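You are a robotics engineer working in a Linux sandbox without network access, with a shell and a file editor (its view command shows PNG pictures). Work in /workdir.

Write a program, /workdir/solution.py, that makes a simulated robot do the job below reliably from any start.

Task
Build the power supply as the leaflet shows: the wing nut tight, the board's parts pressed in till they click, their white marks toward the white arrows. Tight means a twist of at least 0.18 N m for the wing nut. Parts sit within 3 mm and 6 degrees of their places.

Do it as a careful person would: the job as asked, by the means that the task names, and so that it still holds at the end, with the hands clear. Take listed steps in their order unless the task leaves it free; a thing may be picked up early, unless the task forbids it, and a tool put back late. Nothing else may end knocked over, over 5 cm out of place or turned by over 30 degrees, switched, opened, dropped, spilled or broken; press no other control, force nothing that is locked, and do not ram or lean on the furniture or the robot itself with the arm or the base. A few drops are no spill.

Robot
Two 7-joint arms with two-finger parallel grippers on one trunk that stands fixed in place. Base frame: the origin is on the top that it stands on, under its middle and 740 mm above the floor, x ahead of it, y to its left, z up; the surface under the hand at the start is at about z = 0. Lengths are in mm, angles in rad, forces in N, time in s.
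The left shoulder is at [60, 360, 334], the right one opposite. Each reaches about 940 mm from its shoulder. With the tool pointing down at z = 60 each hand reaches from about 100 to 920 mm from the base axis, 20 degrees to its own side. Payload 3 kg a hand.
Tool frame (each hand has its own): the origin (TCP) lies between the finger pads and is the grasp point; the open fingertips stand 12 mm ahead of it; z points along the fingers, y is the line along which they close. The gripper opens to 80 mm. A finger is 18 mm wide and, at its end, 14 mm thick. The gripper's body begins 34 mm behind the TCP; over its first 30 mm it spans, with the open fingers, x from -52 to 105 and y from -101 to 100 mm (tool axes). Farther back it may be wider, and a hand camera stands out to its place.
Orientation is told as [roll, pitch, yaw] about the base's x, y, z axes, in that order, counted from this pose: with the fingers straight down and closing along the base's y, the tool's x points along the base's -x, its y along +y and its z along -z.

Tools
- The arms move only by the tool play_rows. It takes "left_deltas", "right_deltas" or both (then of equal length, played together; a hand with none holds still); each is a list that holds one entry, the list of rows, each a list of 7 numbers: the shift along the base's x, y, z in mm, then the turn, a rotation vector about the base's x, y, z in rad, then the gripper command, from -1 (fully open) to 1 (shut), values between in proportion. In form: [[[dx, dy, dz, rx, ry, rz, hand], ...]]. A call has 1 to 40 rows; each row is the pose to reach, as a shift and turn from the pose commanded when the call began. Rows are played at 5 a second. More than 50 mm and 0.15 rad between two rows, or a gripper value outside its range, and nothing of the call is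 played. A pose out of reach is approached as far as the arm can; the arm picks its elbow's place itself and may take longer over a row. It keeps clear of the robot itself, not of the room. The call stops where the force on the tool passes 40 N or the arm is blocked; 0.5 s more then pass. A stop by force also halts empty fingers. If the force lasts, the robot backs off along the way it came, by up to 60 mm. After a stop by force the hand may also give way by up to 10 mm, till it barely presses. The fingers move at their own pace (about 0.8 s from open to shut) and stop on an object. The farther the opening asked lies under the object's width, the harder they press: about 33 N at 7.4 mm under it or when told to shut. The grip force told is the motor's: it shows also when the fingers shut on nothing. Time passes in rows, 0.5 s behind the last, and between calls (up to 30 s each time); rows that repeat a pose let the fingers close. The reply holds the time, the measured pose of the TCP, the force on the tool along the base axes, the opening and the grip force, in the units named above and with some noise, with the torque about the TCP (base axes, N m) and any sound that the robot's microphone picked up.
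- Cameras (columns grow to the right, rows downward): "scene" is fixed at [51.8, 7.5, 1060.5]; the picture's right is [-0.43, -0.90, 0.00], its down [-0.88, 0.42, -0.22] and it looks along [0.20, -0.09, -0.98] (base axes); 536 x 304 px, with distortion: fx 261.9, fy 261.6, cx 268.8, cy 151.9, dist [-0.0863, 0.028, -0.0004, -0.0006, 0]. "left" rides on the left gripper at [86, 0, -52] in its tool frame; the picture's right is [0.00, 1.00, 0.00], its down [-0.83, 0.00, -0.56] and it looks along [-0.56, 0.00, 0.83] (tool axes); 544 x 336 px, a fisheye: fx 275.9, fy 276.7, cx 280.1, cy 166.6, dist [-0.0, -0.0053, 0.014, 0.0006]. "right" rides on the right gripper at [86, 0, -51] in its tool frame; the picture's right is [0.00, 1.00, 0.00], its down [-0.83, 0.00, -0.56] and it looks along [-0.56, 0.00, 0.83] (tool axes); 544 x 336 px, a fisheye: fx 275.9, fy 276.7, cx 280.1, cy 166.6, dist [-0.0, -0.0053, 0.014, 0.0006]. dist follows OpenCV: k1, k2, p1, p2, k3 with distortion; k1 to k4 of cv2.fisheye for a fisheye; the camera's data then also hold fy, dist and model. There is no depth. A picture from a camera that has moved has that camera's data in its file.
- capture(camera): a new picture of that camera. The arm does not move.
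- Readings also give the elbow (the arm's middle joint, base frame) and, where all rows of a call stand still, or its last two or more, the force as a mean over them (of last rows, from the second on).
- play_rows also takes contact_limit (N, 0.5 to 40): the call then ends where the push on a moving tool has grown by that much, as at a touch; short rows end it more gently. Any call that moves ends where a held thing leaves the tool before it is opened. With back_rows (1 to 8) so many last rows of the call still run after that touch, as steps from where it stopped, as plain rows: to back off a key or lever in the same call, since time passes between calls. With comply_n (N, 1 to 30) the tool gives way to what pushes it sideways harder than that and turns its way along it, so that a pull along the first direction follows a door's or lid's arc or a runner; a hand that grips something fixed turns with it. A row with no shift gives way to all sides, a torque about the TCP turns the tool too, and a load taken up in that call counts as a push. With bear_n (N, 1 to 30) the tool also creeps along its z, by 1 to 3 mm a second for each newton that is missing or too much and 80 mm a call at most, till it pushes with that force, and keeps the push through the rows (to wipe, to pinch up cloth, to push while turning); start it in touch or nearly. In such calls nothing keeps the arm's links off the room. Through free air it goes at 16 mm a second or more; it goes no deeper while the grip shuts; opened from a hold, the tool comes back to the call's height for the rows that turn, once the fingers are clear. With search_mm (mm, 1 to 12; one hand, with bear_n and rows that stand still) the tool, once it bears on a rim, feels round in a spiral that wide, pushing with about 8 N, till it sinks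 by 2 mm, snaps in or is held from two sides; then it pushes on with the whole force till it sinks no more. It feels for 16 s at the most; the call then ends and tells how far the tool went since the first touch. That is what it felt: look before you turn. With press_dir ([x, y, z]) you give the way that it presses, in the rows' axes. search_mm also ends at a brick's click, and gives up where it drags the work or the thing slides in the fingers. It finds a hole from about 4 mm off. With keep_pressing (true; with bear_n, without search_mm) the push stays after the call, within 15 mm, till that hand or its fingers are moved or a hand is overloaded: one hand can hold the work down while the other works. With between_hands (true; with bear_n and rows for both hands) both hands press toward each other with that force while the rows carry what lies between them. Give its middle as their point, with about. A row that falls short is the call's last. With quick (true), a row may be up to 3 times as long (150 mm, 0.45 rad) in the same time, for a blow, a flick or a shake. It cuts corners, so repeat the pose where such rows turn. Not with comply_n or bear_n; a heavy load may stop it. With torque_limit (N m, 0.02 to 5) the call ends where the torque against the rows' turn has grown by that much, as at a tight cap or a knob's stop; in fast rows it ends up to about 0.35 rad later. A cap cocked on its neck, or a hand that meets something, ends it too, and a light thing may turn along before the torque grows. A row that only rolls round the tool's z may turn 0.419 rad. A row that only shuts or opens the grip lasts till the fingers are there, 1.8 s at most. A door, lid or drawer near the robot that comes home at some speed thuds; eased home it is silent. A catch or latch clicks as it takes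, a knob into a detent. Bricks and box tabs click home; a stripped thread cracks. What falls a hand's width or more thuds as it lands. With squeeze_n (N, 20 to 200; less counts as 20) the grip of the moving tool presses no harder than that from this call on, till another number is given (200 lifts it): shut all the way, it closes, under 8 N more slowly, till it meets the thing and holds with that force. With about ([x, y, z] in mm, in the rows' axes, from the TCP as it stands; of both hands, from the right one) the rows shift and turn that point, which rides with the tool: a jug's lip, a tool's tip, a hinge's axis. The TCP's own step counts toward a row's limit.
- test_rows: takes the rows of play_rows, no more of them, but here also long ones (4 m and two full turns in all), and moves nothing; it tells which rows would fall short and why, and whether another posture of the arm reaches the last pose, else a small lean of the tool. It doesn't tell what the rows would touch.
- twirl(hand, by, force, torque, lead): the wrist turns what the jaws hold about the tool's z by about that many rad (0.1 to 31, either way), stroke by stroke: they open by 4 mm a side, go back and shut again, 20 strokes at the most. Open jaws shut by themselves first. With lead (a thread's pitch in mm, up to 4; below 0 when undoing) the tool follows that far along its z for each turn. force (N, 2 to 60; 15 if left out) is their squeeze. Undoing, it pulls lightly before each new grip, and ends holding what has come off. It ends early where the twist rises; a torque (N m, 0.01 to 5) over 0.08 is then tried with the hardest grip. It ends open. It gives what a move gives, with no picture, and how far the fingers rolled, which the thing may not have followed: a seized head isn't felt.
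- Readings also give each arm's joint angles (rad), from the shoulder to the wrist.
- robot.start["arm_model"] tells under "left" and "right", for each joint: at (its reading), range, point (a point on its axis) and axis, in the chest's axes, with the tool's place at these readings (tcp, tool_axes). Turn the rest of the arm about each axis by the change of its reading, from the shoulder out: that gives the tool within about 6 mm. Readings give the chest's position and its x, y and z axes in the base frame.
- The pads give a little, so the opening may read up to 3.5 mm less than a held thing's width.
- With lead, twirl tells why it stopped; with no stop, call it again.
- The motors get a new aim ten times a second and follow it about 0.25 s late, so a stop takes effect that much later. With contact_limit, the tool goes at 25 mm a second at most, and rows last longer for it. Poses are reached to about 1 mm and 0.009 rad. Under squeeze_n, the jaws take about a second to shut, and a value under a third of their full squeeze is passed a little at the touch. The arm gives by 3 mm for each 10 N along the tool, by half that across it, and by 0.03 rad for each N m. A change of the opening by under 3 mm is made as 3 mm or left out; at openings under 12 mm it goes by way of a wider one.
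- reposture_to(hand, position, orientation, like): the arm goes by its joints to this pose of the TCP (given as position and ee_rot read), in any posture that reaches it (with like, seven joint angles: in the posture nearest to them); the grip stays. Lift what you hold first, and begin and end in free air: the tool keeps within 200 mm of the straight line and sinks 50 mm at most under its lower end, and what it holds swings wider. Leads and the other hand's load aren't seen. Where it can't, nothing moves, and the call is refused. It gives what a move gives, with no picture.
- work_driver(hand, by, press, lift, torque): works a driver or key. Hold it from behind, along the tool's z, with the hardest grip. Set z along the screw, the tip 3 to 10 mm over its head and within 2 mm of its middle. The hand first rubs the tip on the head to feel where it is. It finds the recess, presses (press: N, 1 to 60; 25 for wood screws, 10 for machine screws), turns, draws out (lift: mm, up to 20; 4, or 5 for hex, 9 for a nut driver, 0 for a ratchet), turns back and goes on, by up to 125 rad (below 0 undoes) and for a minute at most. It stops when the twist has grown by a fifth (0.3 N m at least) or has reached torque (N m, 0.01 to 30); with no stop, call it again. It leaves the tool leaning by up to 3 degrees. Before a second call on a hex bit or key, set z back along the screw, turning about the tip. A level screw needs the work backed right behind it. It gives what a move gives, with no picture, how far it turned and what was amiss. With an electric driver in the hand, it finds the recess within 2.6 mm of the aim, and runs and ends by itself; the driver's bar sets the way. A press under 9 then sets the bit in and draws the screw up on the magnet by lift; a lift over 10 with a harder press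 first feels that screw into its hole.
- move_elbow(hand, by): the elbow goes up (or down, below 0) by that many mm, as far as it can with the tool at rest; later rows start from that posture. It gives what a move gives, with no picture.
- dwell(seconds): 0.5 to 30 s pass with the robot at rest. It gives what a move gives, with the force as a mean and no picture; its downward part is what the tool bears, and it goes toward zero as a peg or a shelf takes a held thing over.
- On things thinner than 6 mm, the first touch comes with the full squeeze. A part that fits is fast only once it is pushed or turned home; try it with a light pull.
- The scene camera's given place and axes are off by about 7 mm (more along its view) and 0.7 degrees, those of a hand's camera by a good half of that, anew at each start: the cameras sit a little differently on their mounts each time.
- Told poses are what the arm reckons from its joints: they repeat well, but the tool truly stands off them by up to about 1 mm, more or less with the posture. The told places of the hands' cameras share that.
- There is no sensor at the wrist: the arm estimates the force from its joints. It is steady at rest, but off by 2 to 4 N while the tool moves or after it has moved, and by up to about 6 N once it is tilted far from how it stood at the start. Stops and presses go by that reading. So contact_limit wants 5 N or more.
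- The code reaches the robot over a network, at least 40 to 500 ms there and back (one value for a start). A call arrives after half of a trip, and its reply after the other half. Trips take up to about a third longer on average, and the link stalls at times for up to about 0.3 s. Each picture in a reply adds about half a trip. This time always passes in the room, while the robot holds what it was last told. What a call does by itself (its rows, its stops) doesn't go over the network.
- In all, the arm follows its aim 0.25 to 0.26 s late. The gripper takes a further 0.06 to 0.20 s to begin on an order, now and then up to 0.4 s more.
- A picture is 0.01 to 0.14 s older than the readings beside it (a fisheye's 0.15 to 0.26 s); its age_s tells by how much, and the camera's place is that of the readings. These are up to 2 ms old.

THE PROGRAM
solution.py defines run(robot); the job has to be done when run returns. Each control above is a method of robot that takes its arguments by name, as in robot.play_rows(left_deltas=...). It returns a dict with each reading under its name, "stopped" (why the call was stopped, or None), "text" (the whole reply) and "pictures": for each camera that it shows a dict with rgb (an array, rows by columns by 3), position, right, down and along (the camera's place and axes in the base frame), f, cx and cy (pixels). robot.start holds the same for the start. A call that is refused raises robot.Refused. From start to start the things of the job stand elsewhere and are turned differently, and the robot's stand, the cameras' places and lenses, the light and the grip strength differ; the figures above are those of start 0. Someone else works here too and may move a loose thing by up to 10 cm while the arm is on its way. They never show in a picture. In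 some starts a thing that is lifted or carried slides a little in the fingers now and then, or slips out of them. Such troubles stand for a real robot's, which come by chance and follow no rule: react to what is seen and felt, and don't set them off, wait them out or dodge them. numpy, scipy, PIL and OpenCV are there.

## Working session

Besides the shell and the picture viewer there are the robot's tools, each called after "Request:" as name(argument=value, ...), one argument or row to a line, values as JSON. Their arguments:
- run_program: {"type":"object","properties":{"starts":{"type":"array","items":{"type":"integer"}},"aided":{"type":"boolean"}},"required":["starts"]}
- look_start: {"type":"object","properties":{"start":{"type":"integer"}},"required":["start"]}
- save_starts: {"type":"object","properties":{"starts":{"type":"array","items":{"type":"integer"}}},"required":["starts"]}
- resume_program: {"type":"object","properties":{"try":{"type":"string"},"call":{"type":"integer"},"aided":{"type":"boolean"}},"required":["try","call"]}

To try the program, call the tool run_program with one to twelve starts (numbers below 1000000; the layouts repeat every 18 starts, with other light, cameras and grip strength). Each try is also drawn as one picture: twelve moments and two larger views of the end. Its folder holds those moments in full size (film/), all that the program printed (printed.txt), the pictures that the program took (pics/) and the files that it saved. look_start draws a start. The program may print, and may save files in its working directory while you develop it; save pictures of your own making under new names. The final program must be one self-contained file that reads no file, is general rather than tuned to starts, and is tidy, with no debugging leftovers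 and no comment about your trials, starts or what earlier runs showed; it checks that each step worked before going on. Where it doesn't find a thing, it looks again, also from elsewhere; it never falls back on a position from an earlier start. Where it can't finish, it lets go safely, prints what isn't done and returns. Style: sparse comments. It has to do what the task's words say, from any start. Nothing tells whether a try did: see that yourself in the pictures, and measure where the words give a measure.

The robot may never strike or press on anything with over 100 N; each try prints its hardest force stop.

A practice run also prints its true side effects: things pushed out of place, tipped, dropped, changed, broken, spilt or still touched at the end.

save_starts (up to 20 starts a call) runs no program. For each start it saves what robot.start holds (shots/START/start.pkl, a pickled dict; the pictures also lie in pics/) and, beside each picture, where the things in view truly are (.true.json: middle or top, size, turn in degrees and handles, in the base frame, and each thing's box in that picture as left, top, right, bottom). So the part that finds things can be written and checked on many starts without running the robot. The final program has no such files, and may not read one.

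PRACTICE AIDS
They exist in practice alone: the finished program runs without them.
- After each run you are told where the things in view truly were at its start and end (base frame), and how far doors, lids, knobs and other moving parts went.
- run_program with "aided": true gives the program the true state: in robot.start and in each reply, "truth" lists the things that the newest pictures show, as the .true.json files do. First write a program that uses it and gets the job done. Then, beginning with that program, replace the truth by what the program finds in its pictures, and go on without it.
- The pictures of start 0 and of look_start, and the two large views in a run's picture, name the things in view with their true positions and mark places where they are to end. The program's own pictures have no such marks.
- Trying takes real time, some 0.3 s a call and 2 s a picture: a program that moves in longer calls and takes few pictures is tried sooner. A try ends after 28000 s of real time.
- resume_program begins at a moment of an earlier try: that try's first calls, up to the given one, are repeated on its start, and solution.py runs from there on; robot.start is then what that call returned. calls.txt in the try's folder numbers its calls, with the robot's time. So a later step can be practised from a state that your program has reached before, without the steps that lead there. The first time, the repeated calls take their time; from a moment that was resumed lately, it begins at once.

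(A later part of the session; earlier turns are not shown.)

```bash
cd /workdir && cut -c1-260 runs/014_start12/dbg.txt | grep -v "^  . [0-9]" | head -230
```

```text
  . board 47445.62
  . leaflet 41269.12
  . calib 0.92
  . calib 0.96
  . calib 0.91
  . calib 0.91
  . calib 0.88
  . calib 0.88
  . calib 0.89
  . calib 0.88
  . calib 0.9
  . calib 0.86
  . holder 7417.91
  . card 0.57
  . surveyed 38.58 76.9 []
  . == seat 39 76.9
  . locate [(1.79, 0.93, 1)]
  . inspect seat 0.93 2.7 [470.69 257.35   7.9 ] 0.52 [ 0.69  0.35 -0.1 ]
  . choice 2.0 0.9 2.46 0
  . choice 2.0 0.78 2.5 0
  . choice 2.0 0.88 2.49 0
  . plan left (0, 330, 0) [-0.   0.  10.5] 2.0 33.4 None
  . close_in 75 0.94 3.24 [-0.28 -0.02 -0.01  0.04  0.21 -0.01] [ 0.41  0.32 -0.1 ]
  . close_in 28 0.95 2.27 [ 0.06  0.1   0.56  0.39 -0.04  0.44] [0.47 0.43 0.46]
  . close_in 0 0.94 1.13 [ 0.52 -0.29 -0.37 -0.08 -0.35  0.19] [0.99 0.15 0.08]
  . grip 19.7 20.4 [-0.72  0.47  0.31 -0.12 -0.28 -0.28] 39.6
  . load 19.7 0.94 0.38  [-0.36  0.32  0.12] 0.29 [13.94 -0.1  -8.71] 71.74 [0.44 0.23 0.36]
  . load 19.7 0.91 0.34  [-0.01  0.01  0.19] 0.33 [ 5.05 -0.01 -2.89] 40.73 [ 0.74  0.73 -0.13]
  . board 0.88 [-0.23  0.08 -0.63  0.05 -0.09 -0.16]
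  . load 19.7 0.87 0.46  [ 0.03 -0.02 -0.03] 0.38 [ 18.19  -0.42 -10.56] 76.78 [ 0.31 -0.18  0.01]
  . board 0.79 [-0.15 -0.31  0.13  0.09 -0.01  0.01]
  . touch [ 0.04 -0.24  0.44] [-1.4  1.5  1.1] 19.7 0.13 | ["stopped in row 30 (left hand): the force on the tool changed by as much as was asked; the commanded pose now lies on the row's line, as far along as the tool got"]
  . open [ 0.04 -0.24  0.44] [-1.5  1.2  0.6] 27.5 0.12 | []
  . fitted [ 0.45  1.   -0.63]
  . == toroid 61 131.9
  . locate [(1.31, 0.76, 0), (0.3, 0.28, 90), (0.31, 0.29, 90), (1.2, 0.81, 3), (1.14, 0.77, 177), (1.18, 0.8, 3), (1.19, 0.8, 3), (1.17, 0.79, 3)]
  . inspect toroid 0.76 1.96 [147.32  75.04  13.2 ] 0.38 [ 0.32  0.04 -0.8 ]
  . choice 0.09 1.21 0.49 0
  . plan right (0, 90, 0) [-0.  -0.   3.5] 0.09 71 None
  . close_in 75 0.88 2.4 [-0.44 -0.   -0.35 -0.07  0.04 -0.23] [-0.12  0.06 -1.15]
  . close_in 28 0.77 2.02 [ 0.39 -0.37  1.05 -0.26 -0.53 -0.3 ] [ 0.26 -0.33 -0.1 ]
  . close_in 0 0.68 1.46 [ 0.09  0.11  0.13  0.21 -0.17 -0.33] [ 0.35 -0.23  0.03]
  . grip 57.5 58 [-0.35  0.1  -0.23  0.21 -0.15  0.25] 40.0
  . load 57.5 0.8 0.81  [ 0.57  0.09 -0.5 ] 0.72 [ 0.59  0.09 -0.51] 0.66 [0.13 0.4  0.93]
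  . load 57.5 0.82 0.82  [0.15 0.04 0.29] 0.42 [0.18 0.04 0.27] 0.41 [0.32 0.11 0.55]
  . board 0.92 [ 0.46  0.02 -0.21 -0.08 -0.04  0.16]
  . load 57.5 0.83 0.83  [ 0.13 -0.03 -0.13] 0.23 [ 0.14 -0.03 -0.12] 0.48 [-0.51 -0.22  0.47]
  . board 0.83 [-0.12 -0.27  0.46 -0.02  0.04 -0.11]
  . touch [-0.01  0.42  1.95] [ 0.4  0.3 -2.1] 57.5 0.16 | ["stopped in row 27 (right hand): the force on the tool changed by as much as was asked; the commanded pose now lies on the row's line, as far along as the tool got"]
  . open [-0.01  0.42  1.85] [1.  0.4 1.1] 65.3 0.16 | []
  . fitted [-0.34 -0.24 -1.08]
  . == disc 89 183.6
  . locate [(1.83, 0.92, 0)]
  . inspect disc 0.92 2.9 [305.44 337.69   7.27] 0.5 [ 0.44 -0.31 -0.73]
  . choice 3.17 0.26 1.28 0
  . plan right (0, 90, 0) [-0. -0. 12.] 3.17 63 None
  . close_in 75 0.92 3.46 [ 0.02  0.47 -0.27 -0.02 -0.05  0.43] [ 0.46  0.16 -1.  ]
  . close_in 28 0.95 2.18 [ 0.04 -0.02  0.17 -0.08  0.1   0.53] [ 0.5   0.13 -0.83]
  . close_in 0 0.92 0.26 [ 0.01 -0.24  0.54 -0.33  0.1   0.23] [ 0.51 -0.11 -0.29]
  . grip 48.6 50 [-0.05  0.13 -0.41 -0.18  0.25 -0.27] 39.8
  . load 48.6 0.88 0.33  [-0.38  0.01 -0.02] 0.28 [-3.85  0.34 17.45] 36.48 [-0.33  0.39  0.03]
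  . load 48.6 0.92 0.48  [-0.33  0.02  0.24] 0.3 [  4.71  -0.18 -14.22] 72.97 [ 1.01  0.27 -0.6 ]
  . board 0.93 [-1.15  0.1  -0.59  0.04 -0.01 -0.55]
  . load 48.6 0.92 0.41  [-0.02 -0.03  0.06] 0.37 [-8.45  0.52 21.86] 61.38 [ 1.02  0.14 -0.16]
  . board 0.91 [ 0.99 -0.26  0.68 -0.03 -0.06  0.49]
  . touch [-0.31  0.76  0.9 ] [-0.1 -2.6  6.4] 48.6 0.4 | []
  . open [-0.2   0.81  0.9 ] [ 0.9 -0.9  1.5] 56.7 0.34 | []
  . fitted [ 0.54 -0.44 -1.46]
  . == nut 116 233.9
  . locate [(1.29, 0.77, 90), (0.78, 0.5, 90), (0.38, 0.32, 180), (0.31, 0.28, 0), (1.05, 0.75, 92), (1.06, 0.76, 92), (1.06, 0.75, 92), (1.06, 0.77, 115), (0.99, 0.72, 109)]
  . inspect nut 0.77 1.78 [304.94 224.71   6.43] 90.03 [-0.06  0.71 -0.57]
  . close_in 75 0.74 1.64 [-0.18  0.92 -0.5   1.94  0.04  0.16] [ 0.44 -0.2  -0.39]
  . close_in 28 0.72 1.19 [-0.22 -0.01  0.5   0.65  0.04 -0.21] [-0.06 -0.18 -0.18]
  . close_in 0 0.65 1.17 [-0.54 -0.01 -0.04 -0.21  0.15  0.78] [-0.02 -0.17  0.36]
  . grip 12.4 13 [ 1.34 -0.12 -0.72 -0.1  -0.94 -0.23] 39.6
  . load 12.4 0.69 0.79 SLID [-0.02 -0.42 -0.13] 1.28 [ 1.85 -0.56 -1.38] 2.66 [-0.01  1.75  2.05]
  . locate [(0.82, 0.54, 90), (0.83, 0.55, 90), (0.16, 0.19, 180), (0.25, 0.29, 0), (1.11, 0.83, 92), (1.11, 0.83, 92), (1.11, 0.83, 92), (1.11, 0.83, 92), (1.11, 0.83, 92)]
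  . inspect nut 0.83 1.45 [ 522.54 -479.21    7.21] 92.01 [ 0.54 -0.21  0.21]
  . close_in 75 0.8 1.51 [-0.11 -0.38 -0.29  0.39  0.08 -0.01] [0.19 0.08 0.41]
  . close_in 28 0.71 1.3 [-0.2  -0.09  0.2  -0.1   0.03  0.41] [ 0.13 -0.13  0.62]
  . close_in 0 0.66 1.12 [-0.3  -0.42  0.32 -3.03 -0.87  0.22] [-0.22 -0.46  0.98]
  . grip 12.2 13 [-0.85  0.81 -0.13 -0.5   0.32 -3.04] 40.0
  . load 12.2 0.68 0.74  [0.07 0.27 0.31] 1.67 [ 5.18  0.1  -3.11] 5.23 [-0.16  0.1   0.57]
  . locate [(0.98, 0.64, 90), (0.65, 0.44, 90), (0.22, 0.25, 0), (0.19, 0.22, 180), (1.07, 0.81, 90), (1.08, 0.81, 90), (1.07, 0.81, 90), (1.08, 0.82, 90), (1.08, 0.81, 90)]
  . inspect nut 0.82 1.42 [ 521.26 -479.55    6.96] 90.33 [ 0.26 -0.55 -0.04]
  . close_in 75 0.81 1.28 [ 0.02 -0.1   0.17 -0.05 -0.2   0.16] [ 0.37 -0.38 -0.07]
  . close_in 28 0.71 1.04 [-0.66  0.21 -0.03 -0.52 -0.25 -0.6 ] [ 0.29 -0.41  0.61]
  . close_in 0 0.65 0.92 [-0.15 -0.31  0.01 -1.03  0.27 -0.46] [ 0.62 -0.4   0.7 ]
  . grip 12.2 13 [-0.45 -0.12  0.32  0.16 -0.73 -0.82] 39.9
  . load 12.2 0.54 0.61  [0.07 0.13 0.07] 2.01 [ 7.46 -0.22 -4.3 ] 1.12 [ 0.74 -0.05  0.15]
  . TROUBLE nut no way to take it
  . locate [(0.86, 0.55, 90), (0.86, 0.55, 90), (0.19, 0.22, 0), (0.17, 0.21, 180), (1.08, 0.79, 90), (1.1, 0.8, 90), (1.1, 0.8, 90), (1.1, 0.8, 90), (1.1, 0.8, 90)]
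  . inspect nut 0.8 1.64 [ 517.5  -479.25    6.98] 89.98 [ 0.5  -0.25 -0.02]
  . close_in 75 0.71 1.3 [ 0.16  0.11  0.01 -0.38 -0.09  0.27] [ 0.58 -0.24  0.16]
  . close_in 28 0.7 1.04 [ 0.45  0.32  0.14 -0.28  0.13  0.39] [ 0.8  -0.09  0.67]
  . close_in 0 0.59 0.8 [ 0.22  0.32 -0.02 -0.36 -0.06  0.28] [ 1.08 -0.12  0.94]
  . grip 12.2 13 [ 0.47 -0.05  0.09 -0.11 -0.46  0.52] 40.3
  . load 12.2 0.56 0.67 SLID [ 0.09 -0.33  0.16] 2.06 [ 4.83 -0.48 -2.65] 1.32 [ 5.13 -0.36  3.61]
  . locate [(1.02, 0.65, 90), (1.0, 0.64, 90), (0.18, 0.2, 180), (0.2, 0.24, 0), (1.12, 0.82, 90), (1.11, 0.81, 89), (1.11, 0.81, 89), (1.12, 0.81, 89), (1.1, 0.8, 90)]
  . inspect nut 0.82 1.61 [ 523.84 -479.42    7.02] 89.6 [-0.16  0.58  0.02]
  . close_in 75 0.73 1.33 [-0.    0.23 -0.17 -0.43  0.06  0.01] [0.07 0.75 0.07]
  . close_in 28 0.67 0.87 [-0.32  0.18  0.31  0.09  0.08 -0.02] [0.18 0.44 0.41]
  . close_in 0 0.56 0.7 [-0.24  0.25  0.03 -1.09  0.34  0.05] [0.38 0.41 0.7 ]
  . grip 12.2 13 [ 0.21  0.16 -0.47  0.22  0.1  -1.17] 40.7
  . load 12.2 0.47 0.64 SLID [0.11 0.12 0.14] 3.13 [-8.1   0.74  6.42] 8.7 [-8.52 -0.31 -5.46]
  . locate [(0.97, 0.63, 90), (1.01, 0.66, 90), (0.23, 0.26, 0), (0.16, 0.19, 180), (1.07, 0.8, 90), (1.08, 0.81, 90), (1.07, 0.8, 90), (1.07, 0.8, 90), (1.08, 0.8, 90)]
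  . inspect nut 0.8 1.5 [ 512.09 -484.51    7.08] 90.06 [0.09 0.49 0.08]
  . close_in 75 0.73 1.4 [ 0.09 -0.51 -0.12  1.17 -0.07  0.1 ] [-0.41  0.37  0.23]
  . close_in 28 0.74 1.38 [ 0.17  0.11 -0.05 -0.06 -0.11  0.55] [-0.28  0.33  0.38]
  . close_in 0 0.69 1.18 [ 0.36 -0.27 -0.02 -0.53 -0.09  0.4 ] [-0.5   0.31  0.78]
  . grip 12.4 13 [ 0.25  0.37 -0.62 -0.06 -0.58  0.62] 39.9
  . load 12.4 0.69 0.77 SLID [ 0.05 -0.34  0.05] 1.91 [-0.33 -0.54  0.32] 1.45 [0.15 0.24 0.75]
  . TROUBLE nut no way to take it
  . locate [(0.91, 0.61, 90), (0.56, 0.41, 90), (0.19, 0.24, 180), (0.22, 0.26, 0), (1.14, 0.86, 90), (1.15, 0.86, 90), (1.15, 0.86, 90), (1.15, 0.86, 90), (1.15, 0.86, 90)]
  . inspect nut 0.86 1.44 [ 520.63 -478.69    7.71] 89.83 [-0.37  0.31  0.71]
  . close_in 75 0.84 1.63 [ 0.19 -0.5  -0.52  0.7   0.02 -0.02] [0.13 0.86 0.81]
  . close_in 28 0.86 1.61 [-0.12 -0.24 -0.02  0.26 -0.39 -0.12] [0.34 0.89 0.65]
  . close_in 0 0.76 1.41 [ 0.06  1.    0.15 -0.62  0.02  0.15] [-0.62  0.66  0.89]
  . grip 8.6 13 [-2.15  0.8   0.82 -0.41  0.1   0.32] 39.8
  . TROUBLE nut the jaws did not close on it as they should
  . == capacitor 265 557.8
  . locate [(1.19, 0.76, 90), (0.98, 0.66, 90), (0.29, 0.32, 0), (1.0, 0.75, 92), (1.01, 0.76, 92), (0.85, 0.67, 89), (0.86, 0.68, 89), (1.01, 0.76, 92)]
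  . inspect capacitor 0.76 1.43 [ 405.03 -196.23   12.56] 89.89 [ 0.03 -0.23 -0.44]
  . choice 0.0 1.41 1.25 1.69
  . choice 0.0 1.41 0.66 1.75
  . choice 0.03 1.49 0.69 1.45
  . plan right (0, 122, -80) [  1.3   -2.09 -14.57] 0.03 37 ((0, -58, 0), 14.5, 1.7998257753919551e-16)
  . close_in 75 0.77 1.95 [-0.17  0.48  0.15  0.77 -0.39 -0.09] [ 0.06 -0.04 -0.94]
  . close_in 28 0.73 0.37 [ 0.05 -0.27  0.06  0.4   0.07 -0.16] [-0.06 -0.05 -0.68]
  . close_in 0 0.55 -0.14 [-0.18  0.14  0.45  0.02  0.09 -0.13] [-0.35  0.3  -0.89]
  . grip 23.5 24 [-0.34  0.03  0.53  0.24 -0.15  0.35] 40.6
  . load 23.5 0.72 0.45  [-0.18 -0.04 -0.48] 0.43 [-4.69 -0.08 12.23] 31.06 [-0.8   0.51  0.24]
  . load 23.5 0.71 0.64  [-0.02  0.2  -0.19] 0.94 [ 9.28 -0.07 -8.25] 75.49 [0.03 0.84 0.55]
  . close_in 65 0.63 1.19 [ 0.24  0.44 -0.55 -1.39 -1.22  0.04] [ 0.08  0.71 -0.22]
  . close_in 25 0.61 1.32 [-0.26  0.23  0.68 -0.47 -0.58  0.13] [0.17 1.39 0.09]
  . close_in 0 0.55 1.39 [ 0.31 -0.27 -0.4   0.06  0.27  0.2 ] [ 0.24  0.84 -0.01]
  . grip 24.0 24 [-0.6  -0.    0.64  0.2  -0.06 -0.25] 40.0
  . forces [1.6 2.  3. ] [4.7 2.8 0. ]
  . load 24.0 0.61 0.61  [-0.22  0.46  0.19] 0.43 [-0.66  0.51  0.54] 0.59 [ 0.59  0.34 -0.41]
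  . load 24.0 0.62 0.62  [ 0.11 -0.05  0.2 ] 1.48 [ 0.02 -0.04  0.28] 1.46 [1.04 0.06 0.57]
  . board 0.84 [0.42 0.84 0.23 0.11 0.08 0.06]
  . load 24.0 0.56 0.57  [0.03 0.15 0.12] 0.75 [ 0.56  0.33 -0.13] 1.35 [0.67 0.22 0.77]
  . board 0.79 [ 0.01  0.14 -0.11  0.05 -0.01 -0.03]
  . touch [-0.34  0.31  2.14] [ 0.1  0.5 -0.2] 24.0 -0.01 | ["stopped in row 9 (left hand): the force on the tool changed by as much as was asked; the commanded pose now lies on the row's line, as far along as the tool got"]
  . press [ 0.3  -0.14  0.74] [-6.1  6.6 28.5] 24.0 -0.04 | ['heard: snap']
  . open [ 0.28 -0.12  0.64] [ 0.4  1.2 -0.8] 30.8 0.03 | []
  . astray None 9.81 0.17 [-0.01  0.14  0.74  2.62 -0.26  0.41 -0.07]
  . fitted [ 0.65  0.09 -0.56]
  . == capacitor 314 637.5
  . locate [(0.0, 0.05, 90), (0.01, 0.06, 90), (0.01, 0.08, 0), (0.01, 0.07, 36), (0.01, 0.07, 33), (0.01, 0.08, 42), (0.01, 0.08, 38), (0.01, 0.07, 39)]
  . inspect capacitor 0.08 -1.87 [ 409.74 -261.94   26.31] 41.69 [-57.26  66.06  13.31]
  . TROUBLE capacitor it is not where it was
  . TROUBLE capacitor it is nowhere to be seen
  . TROUBLE capacitor it is nowhere to be seen
  . == card 438 902.7
  . inspect card 0.76 1.31 [ 309.84 -266.77   35.18] 2.04 [2.84 0.23 0.18]
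  . choice 0.06 0.34 0.28 0
  . plan left (0, 270, 0) [ 0.   0.  19.5] 0.06 14.7 None
  . close_in 75 0.59 0.37 [ 0.08  0.16 -0.05  0.02  0.39 -0.37] [2.92 0.4  0.14]
  . close_in 28 0.69 0.42 [-0.18 -0.08  0.09 -0.07  0.66 -0.24] [2.73 0.32 0.22]
  . close_in 0 0.69 0.27 [-0.02 -0.2   0.08  0.08 -0.14 -0.03] [2.71 0.12 0.3 ]
  . grip 0.8 1.7 [-0.45  0.03  0.3  -0.08 -0.18  0.27] 39.8
  . load 0.8 0.53 0.57  [ 0.03  0.14 -0.23] 0.61 [16.05 -0.09 -5.29] 43.92 [2.3  0.1  0.53]
  . load 0.8 0.63 0.6  [-0.07  0.17 -0.19] 1.07 [-2.65  0.06 -6.46] 23.47 [3.1  0.53 0.41]
  . board 0.83 [-0.28  0.55  0.85  0.23  0.16 -0.03]
  . load 0.8 0.6 0.51  [0.16 0.05 0.21] 0.42 [22.59 -0.29  3.82] 25.5 [ 2.86  0.57 -0.2 ]
  . board 0.89 [ 0.64 -0.53 -0.52 -0.22 -0.13  0.01]
  . touch [ 0.25 -0.09  7.  ] [0.3 0.  2.9] 0.8 0.1 | ["stopped in row 5 (left hand): the force on the tool changed by as much as was asked; the commanded pose now lies on the row's line, as far along as the tool got"]
  . search [0.06 0.26 0.39] [-0.8  0.   0.8] 0.8 0.03 | ['the left tool went since the first touch: [-0.1, 0.0, -6.5]', 'heard: snap', 'stopped in row 4 (left hand): it sank and bears again, or is held from two sides; the commanded pose is now the measured one
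  . press [ 0.56 -0.   -0.21] [-5.   8.5 30.1] 0.8 0.04 | []
  . open [0.04 0.16 0.19] [-0.4  0.1 -0.2] 9.7 0.02 | []
  . astray None 11.25 0.13 [ 0.54  0.29  0.37  2.34 -0.19  0.55 -0.52]
  . fitted [ 2.58 -0.02  0.21]
  . == sink 464 948.3
  . locate [(1.71, 0.87, 90), (1.74, 0.88, 90)]
  . inspect sink 0.88 2.85 [ 206.73 -125.32   10.56] 90.22 [-0.27 -0.32 -0.44]
  . choice 0.03 0.91 1.36 1.81
  . choice 0.03 0.99 1.36 1.35
  . choice 0.02 0.53 1.45 1.85
  . plan left (1, 180, 80) [-4.43  0.    5.78] 0.03 43 ((0, 270, 180), -10.5, 1.0788595272072955e-62)
  . close_in 75 0.9 1.85 [ 0.52 -0.07 -0.41  0.19 -0.31  0.27] [ 0.13 -0.19 -0.95]
  . close_in 28 0.86 1.59 [-0.47 -0.07  0.04  0.03 -0.22 -0.03] [ 0.08 -0.13 -0.49]
  . close_in 0 0.73 1.83 [-0.23 -0.03 -0.05 -0.31  0.23 -0.28] [ 0.12 -0.09 -0.25]
  . grip 29.7 30 [-0.11 -0.47  0.24 -0.31 -0.05 -0.43] 40.0
  . load 29.7 0.85 0.65  [ 0.11  0.24 -0.17] 0.75 [-5.69  0.06 -1.42] 64.97 [ 0.61 -0.27  0.7 ]
  . load 29.7 0.83 0.83  [ 0.28  0.05 -0.08] 0.38 [ 0.39  0.05 -0.14] 0.36 [ 0.15  0.22 -0.16]
  . close_in 65 0.91 1.89 [ 0.28  0.04  0.54  0.   -0.02  0.16] [-0.22  0.45  0.4 ]
  . close_in 25 0.94 1.72 [ 0.   -0.63 -0.85  0.23 -0.26  0.14] [ 0.61 -0.2   0.5 ]
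  . close_in 0 0.93 1.6 [ 0.13  0.45  0.28 -0.25  0.14  0.04] [ 0.08 -0.06  0.52]
  . grip 20.2 21 [-0.11  0.35 -0.1  -0.04 -0.24 -0.07] 40.6
  . forces [3.1 2.6 1.8] [ 2.7 -1.5 -0.1]
  . load 20.2 0.83 0.83  [-0.27 -0.05  0.07] 0.37 [-0.47 -0.05  0.17] 0.4 [ 0.01 -0.45 -0.01]
  . load 20.2 0.48 0.83 SLID [ 0.29 -0.03  0.27] 1.81 [1.71 0.11 1.78] 2.91 [-0.48 -0.07  0.85]
  . board 0.89 [-0.63  0.   -0.02 -0.24  0.05  0.14]
  . load 20.2 0.78 0.8  [-0.18  0.03  0.02] 0.65 [-0.47  0.08  0.18] 0.62 [-0.04  0.05  0.  ]
  . board 0.86 [ 0.24  0.12 -0.22 -0.04  0.04 -0.09]
  . touch [  0.15  -0.14 -16.22] [ 0.6  0.9 -2.4] 20.2 0.13 | ["stopped in row 5 (right hand): the force on the tool changed by as much as was asked; the commanded pose now lies on the row's line, as far along as the tool got"]
  . press [-0.28  0.36 -0.22] [-5.4 -8.7 30.5] 20.2 0.32 | []
  . open [-0.26  0.29 -0.22] [-0.4 -1.1  1.1] 28.1 0.23 | []
  . astray None 8.14 0.16 [-0.99 -0.41  1.83  2.66  0.96  0.54 -1.57]
  . fitted [0.12 0.33 0.18]
  . == fuse 513 1035.4
  . refused it found no way there; nothing moved [ 0.58  0.15  0.02  2.01 -0.64  1.2   0.78] [ 0.83  0.84  0.55  1.62 -0.59  0.83  1.04]
  . refused it found no way there; nothing moved [ 0.73  0.49  0.26  1.82 -0.6   1.02  0.91] [ 0.83  0.84  0.55  1.62 -0.59  0.83  1.04]
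  . refused it found no way there; nothing moved [ 0.77  0.67  0.42  1.72 -0.6   0.92  0.98] [ 0.83  0.84  0.55  1.62 -0.59  0.83  1.04]
  . refused it found no way there; nothing moved [ 0.77  0.67  0.42  1.72 -0.6   0.92  0.98] [ 0.83  0.84  0.55  1.62 -0.59  0.83  1.04]
  . refused it found no way there; nothing moved [ 0.77  0.67  0.42  1.72 -0.6   0.92  0.98] [ 0.8   0.75  0.49  1.67 -0.59  0.88  1.01]
  . refused it found no way there; nothing moved [ 0.8   0.7   0.44  1.69 -0.59  0.9   0.99] [ 0.8   0.75  0.49  1.67 -0.59  0.88  1.01]
  . refused it found no way there; nothing moved [ 0.8   0.7   0.44  1.69 -0.59  0.9   0.99] [ 0.83  0.84  0.55  1.62 -0.59  0.83  1.04]
  . refused it found no way there; nothing moved [ 0.8   0.7   0.44  1.69 -0.59  0.9   0.99] [ 0.82  0.77  0.5   1.66 -0.59  0.86  1.02]
  . refused it found no way there; nothing moved [ 0.8   0.7   0.44  1.69 -0.59  0.9   0.99] [ 0.81  0.74  0.47  1.68 -0.59  0.88  1.  ]
  . refused it found no way there; nothing moved [ 0.8   0.7   0.44  1.69 -0.59  0.9   0.99] [ 0.83  0.84  0.55  1.62 -0.59  0.83  1.04]
  . refused it found no way there; nothing moved [ 0.8   0.7   0.44  1.69 -0.59  0.9   0.99] [ 0.82  0.77  0.5   1.66 -0.59  0.86  1.02]
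  . refused it found no way there; nothing moved [ 0.8   0.7   0.44  1.69 -0.59  0.9   0.99] [ 0.81  0.74  0.47  1.68 -0.59  0.88  1.  ]
  . refused it found no way there; nothing moved [-2.63 -0.86 -2.52  0.91 -1.15  0.46  1.07] [-2.42 -0.9  -2.44  1.61 -0.73  0.88  1.12]
  . refused it found no way there; nothing moved [-2.52 -0.87 -2.49  1.26 -0.93  0.66  1.08] [-2.42 -0.9  -2.44  1.61 -0.73  0.88  1.12]
  . refused it found no way there; nothing moved [-2.48 -0.89 -2.46  1.44 -0.85  0.77  1.11] [-2.42 -0.9  -2.44  1.61 -0.73  0.88  1.12]
  . refused it found no way there; nothing moved [-2.48 -0.89 -2.46  1.44 -0.85  0.77  1.11] [-2.42 -0.9  -2.44  1.61 -0.73  0.88  1.12]
  . refused it found no way there; nothing moved [-2.44 -0.89 -2.46  1.52 -0.78  0.82  1.11] [-2.42 -0.9  -2.44  1.61 -0.73  0.88  1.12]
  . refused it found no way there; nothing moved [-2.43 -0.89 -2.45  1.57 -0.76  0.85  1.12] [-2.42 -0.9  -2.44  1.61 -0.73  0.88  1.12]
  . refused it found no way there; nothing moved [-2.43 -0.89 -2.45  1.57 -0.76  0.85  1.12] [-2.42 -0.9  -2.44  1.61 -0.73  0.88  1.12]
  . refused it found no way there; nothing moved [-2.42 -0.9  -2.45  1.59 -0.75  0.87  1.12] [-2.42 -0.9  -2.44  1.61 -0.73  0.88  1.12]
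  . refused it found no way there; nothing moved [-2.42 -0.9  -2.45  1.59 -0.75  0.87  1.12] [-2.42 -0.9  -2.45  1.6  -0.74  0.88  1.12]
  . refused it found no way there; nothing moved [-2.42 -0.9  -2.45  1.59 -0.75  0.87  1.12] [-2.42 -0.9  -2.44  1.61 -0.73  0.88  1.12]
  . refused it found no way there; nothing moved [-2.42 -0.9  -2.45  1.59 -0.75  0.87  1.12] [-2.42 -0.9  -2.45  1.6  -0.74  0.88  1.12]
  . refused it found no way there; nothing moved [-2.4  -0.89 -2.47  1.59 -0.73  0.86  1.1 ] [-2.42 -0.9  -2.45  1.6  -0.74  0.88  1.12]
  . refused it found no way there; nothing moved [-2.62 -0.77 -2.53  0.91 -0.04  1.05  1.15] [-2.33  0.15 -1.96  0.96  0.06  0.7   0.06]
  . refused it found no way there; nothing moved [-2.49 -0.31 -2.23  0.94 -0.    0.87  0.61] [-2.33  0.15 -1.96  0.96  0.06  0.7   0.06]
  . refused it found no way there; nothing moved [-2.49 -0.31 -2.23  0.94 -0.    0.87  0.61] [-2.41 -0.08 -2.09  0.95  0.03  0.79  0.34]
  . refused it found no way there; nothing moved [ 0.29  0.82  0.81  1.56 -0.48  0.83 -0.07] [ 0.78  0.85  0.59  1.62 -0.58  0.82 -0.39]
```

```bash
cd /workdir && cut -c1-260 runs/014_start12/dbg.txt | grep -v "^  . [0-9]" | grep -v refused | sed -n '200,330p'; grep -c refused runs/014_start*/dbg.txt; cat runs/014_start12/printed.txt | tail -30
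```

```text
  . astray None 8.14 0.16 [-0.99 -0.41  1.83  2.66  0.96  0.54 -1.57]
  . fitted [0.12 0.33 0.18]
  . == fuse 513 1035.4
  . reposture off None (0.5581170135517978, 0.1937606055981653) [ 0.55  0.1  -0.11 -0.03 -0.31  0.38  0.13]
  . reposture off None (0.45491097188096197, 0.11402336392265422) [ 0.3  -0.   -0.27  0.   -0.04  0.02  0.  ]
  . locate [(1.07, 0.74, 0), (1.07, 0.74, 0), (0.71, 0.58, 37), (0.64, 0.53, 146), (0.66, 0.55, 33), (0.88, 0.72, 69), (0.91, 0.74, 14)]
  . inspect fuse 0.74 1.09 [ 250.74 -306.2     4.76] 0.05 [-0.26 -0.2  -0.24]
  . close_in 75 0.74 0.75 [-0.16  0.13  0.22 -0.02  0.02  0.04] [-0.08 -0.31 -0.02]
  . close_in 28 0.78 0.41 [-0.35 -0.04  0.56 -0.12  0.02  0.19] [ 0.26 -0.23  0.54]
  . close_in 0 0.85 0.28 [-0.2  -0.02  0.1   0.16  0.02 -0.16] [ 0.46 -0.18  0.64]
  . grip 37.0 38.2 [-0.03 -0.13  0.26  0.04 -0.01 -0.03] 39.7
  . load 37.0 0.78 0.25  [-0.14  0.22 -0.39] 0.52 [  6.76  -0.44 -15.69] 40.3 [ 0.27 -0.14  0.33]
  . locate [(1.34, 0.77, 0), (1.34, 0.77, 0), (1.14, 0.77, 16), (1.11, 0.75, 107), (1.09, 0.74, 92), (1.1, 0.75, 116), (1.11, 0.75, 100)]
  . inspect fuse 0.77 2.0 [400.3  359.76   5.14] 0.1 [0.3  0.76 0.14]
  . choice 1.77 1.94 2.52 0
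  . choice 1.77 2.48 2.52 0
  . plan left (0, 90, 0) [-0.  -0.   7.5] 1.77 23 None
  . close_in 75 0.71 1.94 [-0.14 -0.06  0.12  0.33  0.01 -0.07] [0.45 0.82 0.26]
  . close_in 28 0.7 1.14 [-0.07  0.05 -0.13  0.01  0.02 -0.  ] [0.52 0.78 0.14]
  . close_in 0 0.67 0.08 [ 0.07 -0.5   0.62 -0.61 -0.02  0.12] [0.45 1.28 0.76]
  . grip 8.9 10 [ 0.43  0.25 -0.36  0.22  0.54 -0.16] 39.8
  . load 8.9 0.74 0.41  [-0.37  0.21 -0.07] 0.76 [  3.49  -0.59 -21.43] 53.48 [0.14 0.91 0.43]
  . load 8.9 0.65 0.62  [ 0.05  0.06 -0.08] 0.43 [ 6.47  0.04 10.46] 36.41 [0.2  0.41 0.11]
  . board 0.84 [-0.49 -0.43  0.1   0.04 -0.2  -0.09]
  . load 8.9 0.76 0.63  [ 0.34 -0.04 -0.17] 0.45 [ 7.47 -0.03  9.79] 36.51 [0.38 1.03 0.68]
  . board 0.75 [ 0.3  -0.49 -0.04  0.03 -0.06  0.06]
  . touch [ 0.15 -0.58  7.73] [-0.4  1.4  0.6] 8.9 0.04 | ['hardest press of base, trunk or arm so far: 62 N', "stopped in row 3 (left hand): the force on the tool changed by as much as was asked; the commanded pose now lies on the row's line, as far along as 
  . search [ 0.12 -1.05  0.93] [0.  3.  2.8] 8.9 0.18 | ['the left tool went since the first touch: [0.1, 0.1, -6.2]', 'heard: snap', 'hardest press of base, trunk or arm so far: 62 N', 'stopped in row 4 (left hand): it sank and bears again, or is held from tw
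  . press [ 0.11 -0.65  0.53] [-0.6 10.3 31.9] 8.9 0.18 | ['hardest press of base, trunk or arm so far: 62 N']
  . open [ 0.12 -0.64  0.93] [ 0.4  1.6 -0.2] 16.7 0.08 | ['hardest press of base, trunk or arm so far: 62 N']
  . astray None 9.73 0.2 [-0.73  0.92  1.42  2.64 -1.34  0.94  0.22]
  . fitted [ 0.26  0.75 -0.35]
  . == relay 601 1244.6
  . locate [(1.07, 0.66, 90), (0.34, 0.23, 90), (0.31, 0.24, 180), (0.31, 0.24, 180), (0.92, 0.67, 91), (0.31, 0.25, 85), (0.94, 0.68, 92), (0.59, 0.45, 90), (0.28, 0.23, 84)]
  . inspect relay 0.66 1.63 [448.18  80.76  14.18] 90.2 [0.18 0.76 0.18]
  . choice 2.95 0.95 0.77 0.97
  . plan left (0, 90, -110) [ -0.    -1.41 -12.31] 1.49 34.5 ((0, 0, 0), 16.2, 0.03285156249999989)
  . close_in 75 0.82 1.03 [ 0.15  0.49  0.55  0.23 -0.12  0.09] [ 0.16  0.19 -0.32]
  . close_in 28 0.79 0.27 [ 0.03 -0.38 -0.35  0.13 -0.05  0.23] [0.05 0.53 0.06]
  . close_in 0 0.74 -0.41 [-0.11 -0.05  0.76 -0.3  -0.38  0.03] [ 0.34 -0.19  0.12]
  . grip 27.3 27.5 [-0.61 -0.21 -0.16 -0.44  0.24 -0.38] 40.2
  . load 27.3 0.75 0.39  [-0.    0.02 -0.65] 1.58 [  7.9   -0.09 -21.05] 83.61 [ 0.7  -0.74 -0.08]
  . load 27.3 0.77 0.32  [ 0.09 -0.06 -0.2 ] 0.88 [18.24 -0.11  7.12] 73.21 [0.47 0.4  1.06]
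  . close_in 65 0.84 1.84 [ 0.95  0.51 -0.33 -0.58 -0.11 -0.01] [-0.65  0.37  0.13]
  . close_in 25 0.84 1.68 [ 0.23 -0.13 -0.34 -0.84 -0.11  0.03] [-0.9   0.72  0.18]
  . close_in 0 0.8 1.44 [-0.47 -0.22  0.51 -1.04  0.55 -0.16] [-0.24  0.43  0.3 ]
  . grip 27.3 27.5 [ 0.15  0.02 -0.45  0.93  0.49  0.08] 39.7
  . forces [ 5.7 -0.3  0.1] [1.2 0.1 4.4]
  . load 27.3 0.82 0.82  [-0.42  0.02 -0.02] 0.62 [-0.7   0.01  0.14] 0.58 [-0.63  0.36  0.27]
  . load 27.3 0.81 0.52  [-0.07 -0.03  0.31] 1.18 [-3.46  0.03  2.67] 10.81 [0.71 0.48 0.07]
  . board 0.84 [ 0.16  0.42 -0.11  0.02  0.28  0.02]
  . load 27.3 0.81 0.53  [ 0.04 -0.16 -0.06] 0.72 [-3.38 -0.31  2.3 ] 11.95 [ 0.06 -0.2   0.13]
  . board 0.82 [ 0.01  0.    0.14  0.03  0.16 -0.06]
  . touch [0.05 0.18 8.22] [ 1.7 -0.4  3.3] 27.3 0.06 | ['hardest press of base, trunk or arm so far: 62 N', "stopped in row 6 (right hand): the force on the tool changed by as much as was asked; the commanded pose now lies on the row's line, as far along as t
  . search [-0.23 -0.1   0.21] [2.6 1.7 2.2] 27.3 0.25 | ['the right tool went since the first touch: [0.2, 0.1, -7.5]', 'heard: snap', 'hardest press of base, trunk or arm so far: 62 N', 'stopped in row 4 (right hand): it sank and bears again, or is held from
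  . press [ 0.   -0.01  0.01] [-0.2 -5.2 29.4] 27.3 0.3 | ['hardest press of base, trunk or arm so far: 62 N']
  . open [ 0.   -0.01  0.01] [2.5 0.5 1.8] 34.3 0.3 | ['hardest press of base, trunk or arm so far: 62 N']
  . astray None 8.21 0.19 [-0.18  0.25  1.08  2.61 -0.54  0.45  1.38]
  . fitted [ 0.46  0.12 -0.19]
  . == knob 649 1331.2
  . locate [(1.57, 0.85, 0)]
  . inspect knob 0.85 2.39 [ 417.   -381.35    9.71] 0.33 [ 0.   -0.35 -0.29]
  . choice 0.03 1.75 1.1 0
  . choice 0.0 1.92 1.09 0
  . choice 0.03 2.15 1.01 0
  . plan right (0, 120, 0) [ 0.  -0.   6.9] 0.03 36.5 None
  . close_in 75 0.85 2.84 [ 0.2  -0.31 -0.05  0.21  0.16 -1.78] [-0.36 -0.29 -0.34]
  . close_in 28 0.81 2.17 [-0.13  0.06 -0.09 -0.04  0.19 -1.24] [-0.23 -0.24 -0.43]
  . close_in 0 0.71 1.36 [-0.07  0.07  0.23 -0.37 -0.16  0.3 ] [-0.13 -0.24 -0.2 ]
  . grip 22.7 23.5 [ 0.12 -0.55 -0.21  0.09  0.42 -0.17] 40.2
  . load 22.7 0.84 0.63  [-0.1  -0.06 -0.68] 1.76 [-3.2   0.15  2.48] 73.07 [ 0.48 -0.08  0.59]
  . load 23.0 0.84 0.65  [0.14 0.04 1.16] 0.91 [-3.55  0.22  4.57] 79.08 [-0.02 -0.32  0.23]
  . board 0.93 [ 0.15 -0.15 -0.24 -0.05 -0.14  0.03]
  . load 23.0 0.75 0.53  [0.1  0.01 0.02] 0.96 [ 1.66 -0.06  0.47] 63.59 [0.16 0.4  0.61]
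  . board 0.86 [-0.1   0.18  0.25 -0.02 -0.    0.03]
  . touch [ 0.08 -0.08  0.99] [-0.1  0.6  1.7] 23.0 0.17 | ['hardest press of base, trunk or arm so far: 62 N', "stopped in row 10 (right hand): the force on the tool changed by as much as was asked; the commanded pose now lies on the row's line, as far along 
  . press [-0.43  0.23 -1.51] [ 0.1 -5.8 29.2] 23.0 0.23 | ['heard: snap', 'hardest press of base, trunk or arm so far: 62 N']
  . open [-0.32  0.13 -1.61] [ 0.3  1.3 -0.4] 31.1 0.19 | ['hardest press of base, trunk or arm so far: 62 N']
  . astray None 10.02 0.13 [-0.75  1.03  1.44  2.64 -1.4   1.02 -0.33]
  . fitted [0.26 0.09 0.73]
  . == plug 675 1376.9
  . locate [(1.58, 0.77, 90), (1.58, 0.77, 90), (0.49, 0.3, 180), (0.51, 0.32, 180), (1.36, 0.78, 89), (0.57, 0.36, 85), (0.69, 0.42, 84), (0.7, 0.44, 90), (0.69, 0.44, 85)]
  . inspect plug 0.77 3.21 [446.33 -35.3    7.63] 89.9 [ 0.33 -0.3  -0.37]
  . close_in 75 0.78 2.97 [ 0.16 -0.2  -0.27  0.09 -0.01 -0.39] [ 0.07 -0.5  -0.21]
  . close_in 28 0.79 2.41 [ 0.61 -0.24 -0.   -0.27 -0.01 -0.2 ] [-0.16 -0.44  0.4 ]
  . close_in 0 0.65 1.2 [ 0.08 -0.03  0.08  0.1   0.11  0.19] [-0.16 -0.35  0.48]
  . grip 25.1 26 [ 0.37  0.47 -0.46 -0.21  0.37  0.13] 39.4
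  . load 25.1 0.87 0.45  [-0.18 -0.3  -0.1 ] 1.81 [ 7.69 -0.52 -6.72] 7.74 [-0.4  -0.15  0.65]
  . astray None 7.85 0.45 [ 0.57  0.38 -0.45  2.54  0.45  0.43 -0.28]
  . locate [(0.29, 0.24, 90), (0.19, 0.18, 90), (0.42, 0.33, 90), (0.39, 0.31, 90), (0.42, 0.35, 94), (0.31, 0.27, 105), (0.39, 0.33, 88), (0.34, 0.3, 93), (0.32, 0.28, 98)]
  . inspect plug 0.33 1.08 [ 490.3  -333.2    12.17] 90.04 [-5.7   3.8   0.17]
  . TROUBLE plug it is not where it was
  . locate [(0.36, 0.27, 90), (0.42, 0.3, 90), (0.89, 0.59, 90), (0.89, 0.59, 90), (0.92, 0.63, 89), (0.79, 0.54, 90), (0.52, 0.37, 138), (0.92, 0.63, 89), (0.47, 0.33, 134)]
  . inspect plug 0.63 1.97 [ 496.51 -336.68   12.51] 88.61 [0.51 0.32 0.51]
  . choice 0.87 0.17 0.14 1.34
  . plan right (0, 90, -100) [-0.   -2.46  0.27] 0.12 27.6 ((1, 0, 0), 13.2, 0.2386723248660561)
  . close_in 75 0.79 2.19 [ 0.18  0.14 -0.26 -0.05  1.07  0.42] [0.78 0.15 0.37]
  . close_in 28 0.79 1.85 [-0.25  0.22  0.23 -0.41 -0.95  0.35] [0.47 0.28 0.15]
  . stopped stopped in row 3 (right hand): the force on the tool changed by as much as was asked; the commanded pose now lies on the row's line, as far along as the tool got 23.23
  . TROUBLE plug the fingers met something on the way to it
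  . locate [(0.38, 0.28, 90), (0.44, 0.33, 90), (0.85, 0.57, 90), (0.85, 0.57, 90), (0.66, 0.47, 88), (0.83, 0.58, 90), (0.56, 0.4, 143), (0.55, 0.4, 146), (0.51, 0.37, 116)]
  . inspect plug 0.57 1.86 [ 496.41 -336.53   11.97] 89.77 [ 0.41  0.47 -0.03]
  . choice 0.85 0.08 0.16 1.78
  . plan right (0, 90, -110) [-0.   -3.29  3.5 ] 0.1 27.6 ((1, 0, 0), 13.2, 0.2386723248660561)
  . close_in 75 0.81 1.91 [ 0.03  0.03 -0.17  0.09  1.07  0.1 ] [ 0.49  0.33 -0.06]
  . close_in 28 0.79 1.34 [ 0.03 -0.32 -0.35 -0.3   0.06  0.02] [0.65 0.   0.26]
  . stopped stopped in row 3 (right hand): the force on the tool changed by as much as was asked; the commanded pose now lies on the row's line, as far along as the tool got 23.22
  . TROUBLE plug the fingers met something on the way to it
runs/014_start12/dbg.txt:40
runs/014_start13/dbg.txt:0
runs/014_start5/dbg.txt:958
TROUBLE nut no way to take it
TROUBLE nut no way to take it
TROUBLE nut the jaws did not close on it as they should
TROUBLE capacitor it is not where it was
TROUBLE capacitor it is nowhere to be seen
TROUBLE capacitor it is nowhere to be seen
TROUBLE plug it is not where it was
TROUBLE plug the fingers met something on the way to it
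TROUBLE plug the fingers met something on the way to it
end 757.5969326496124 1555.7
```

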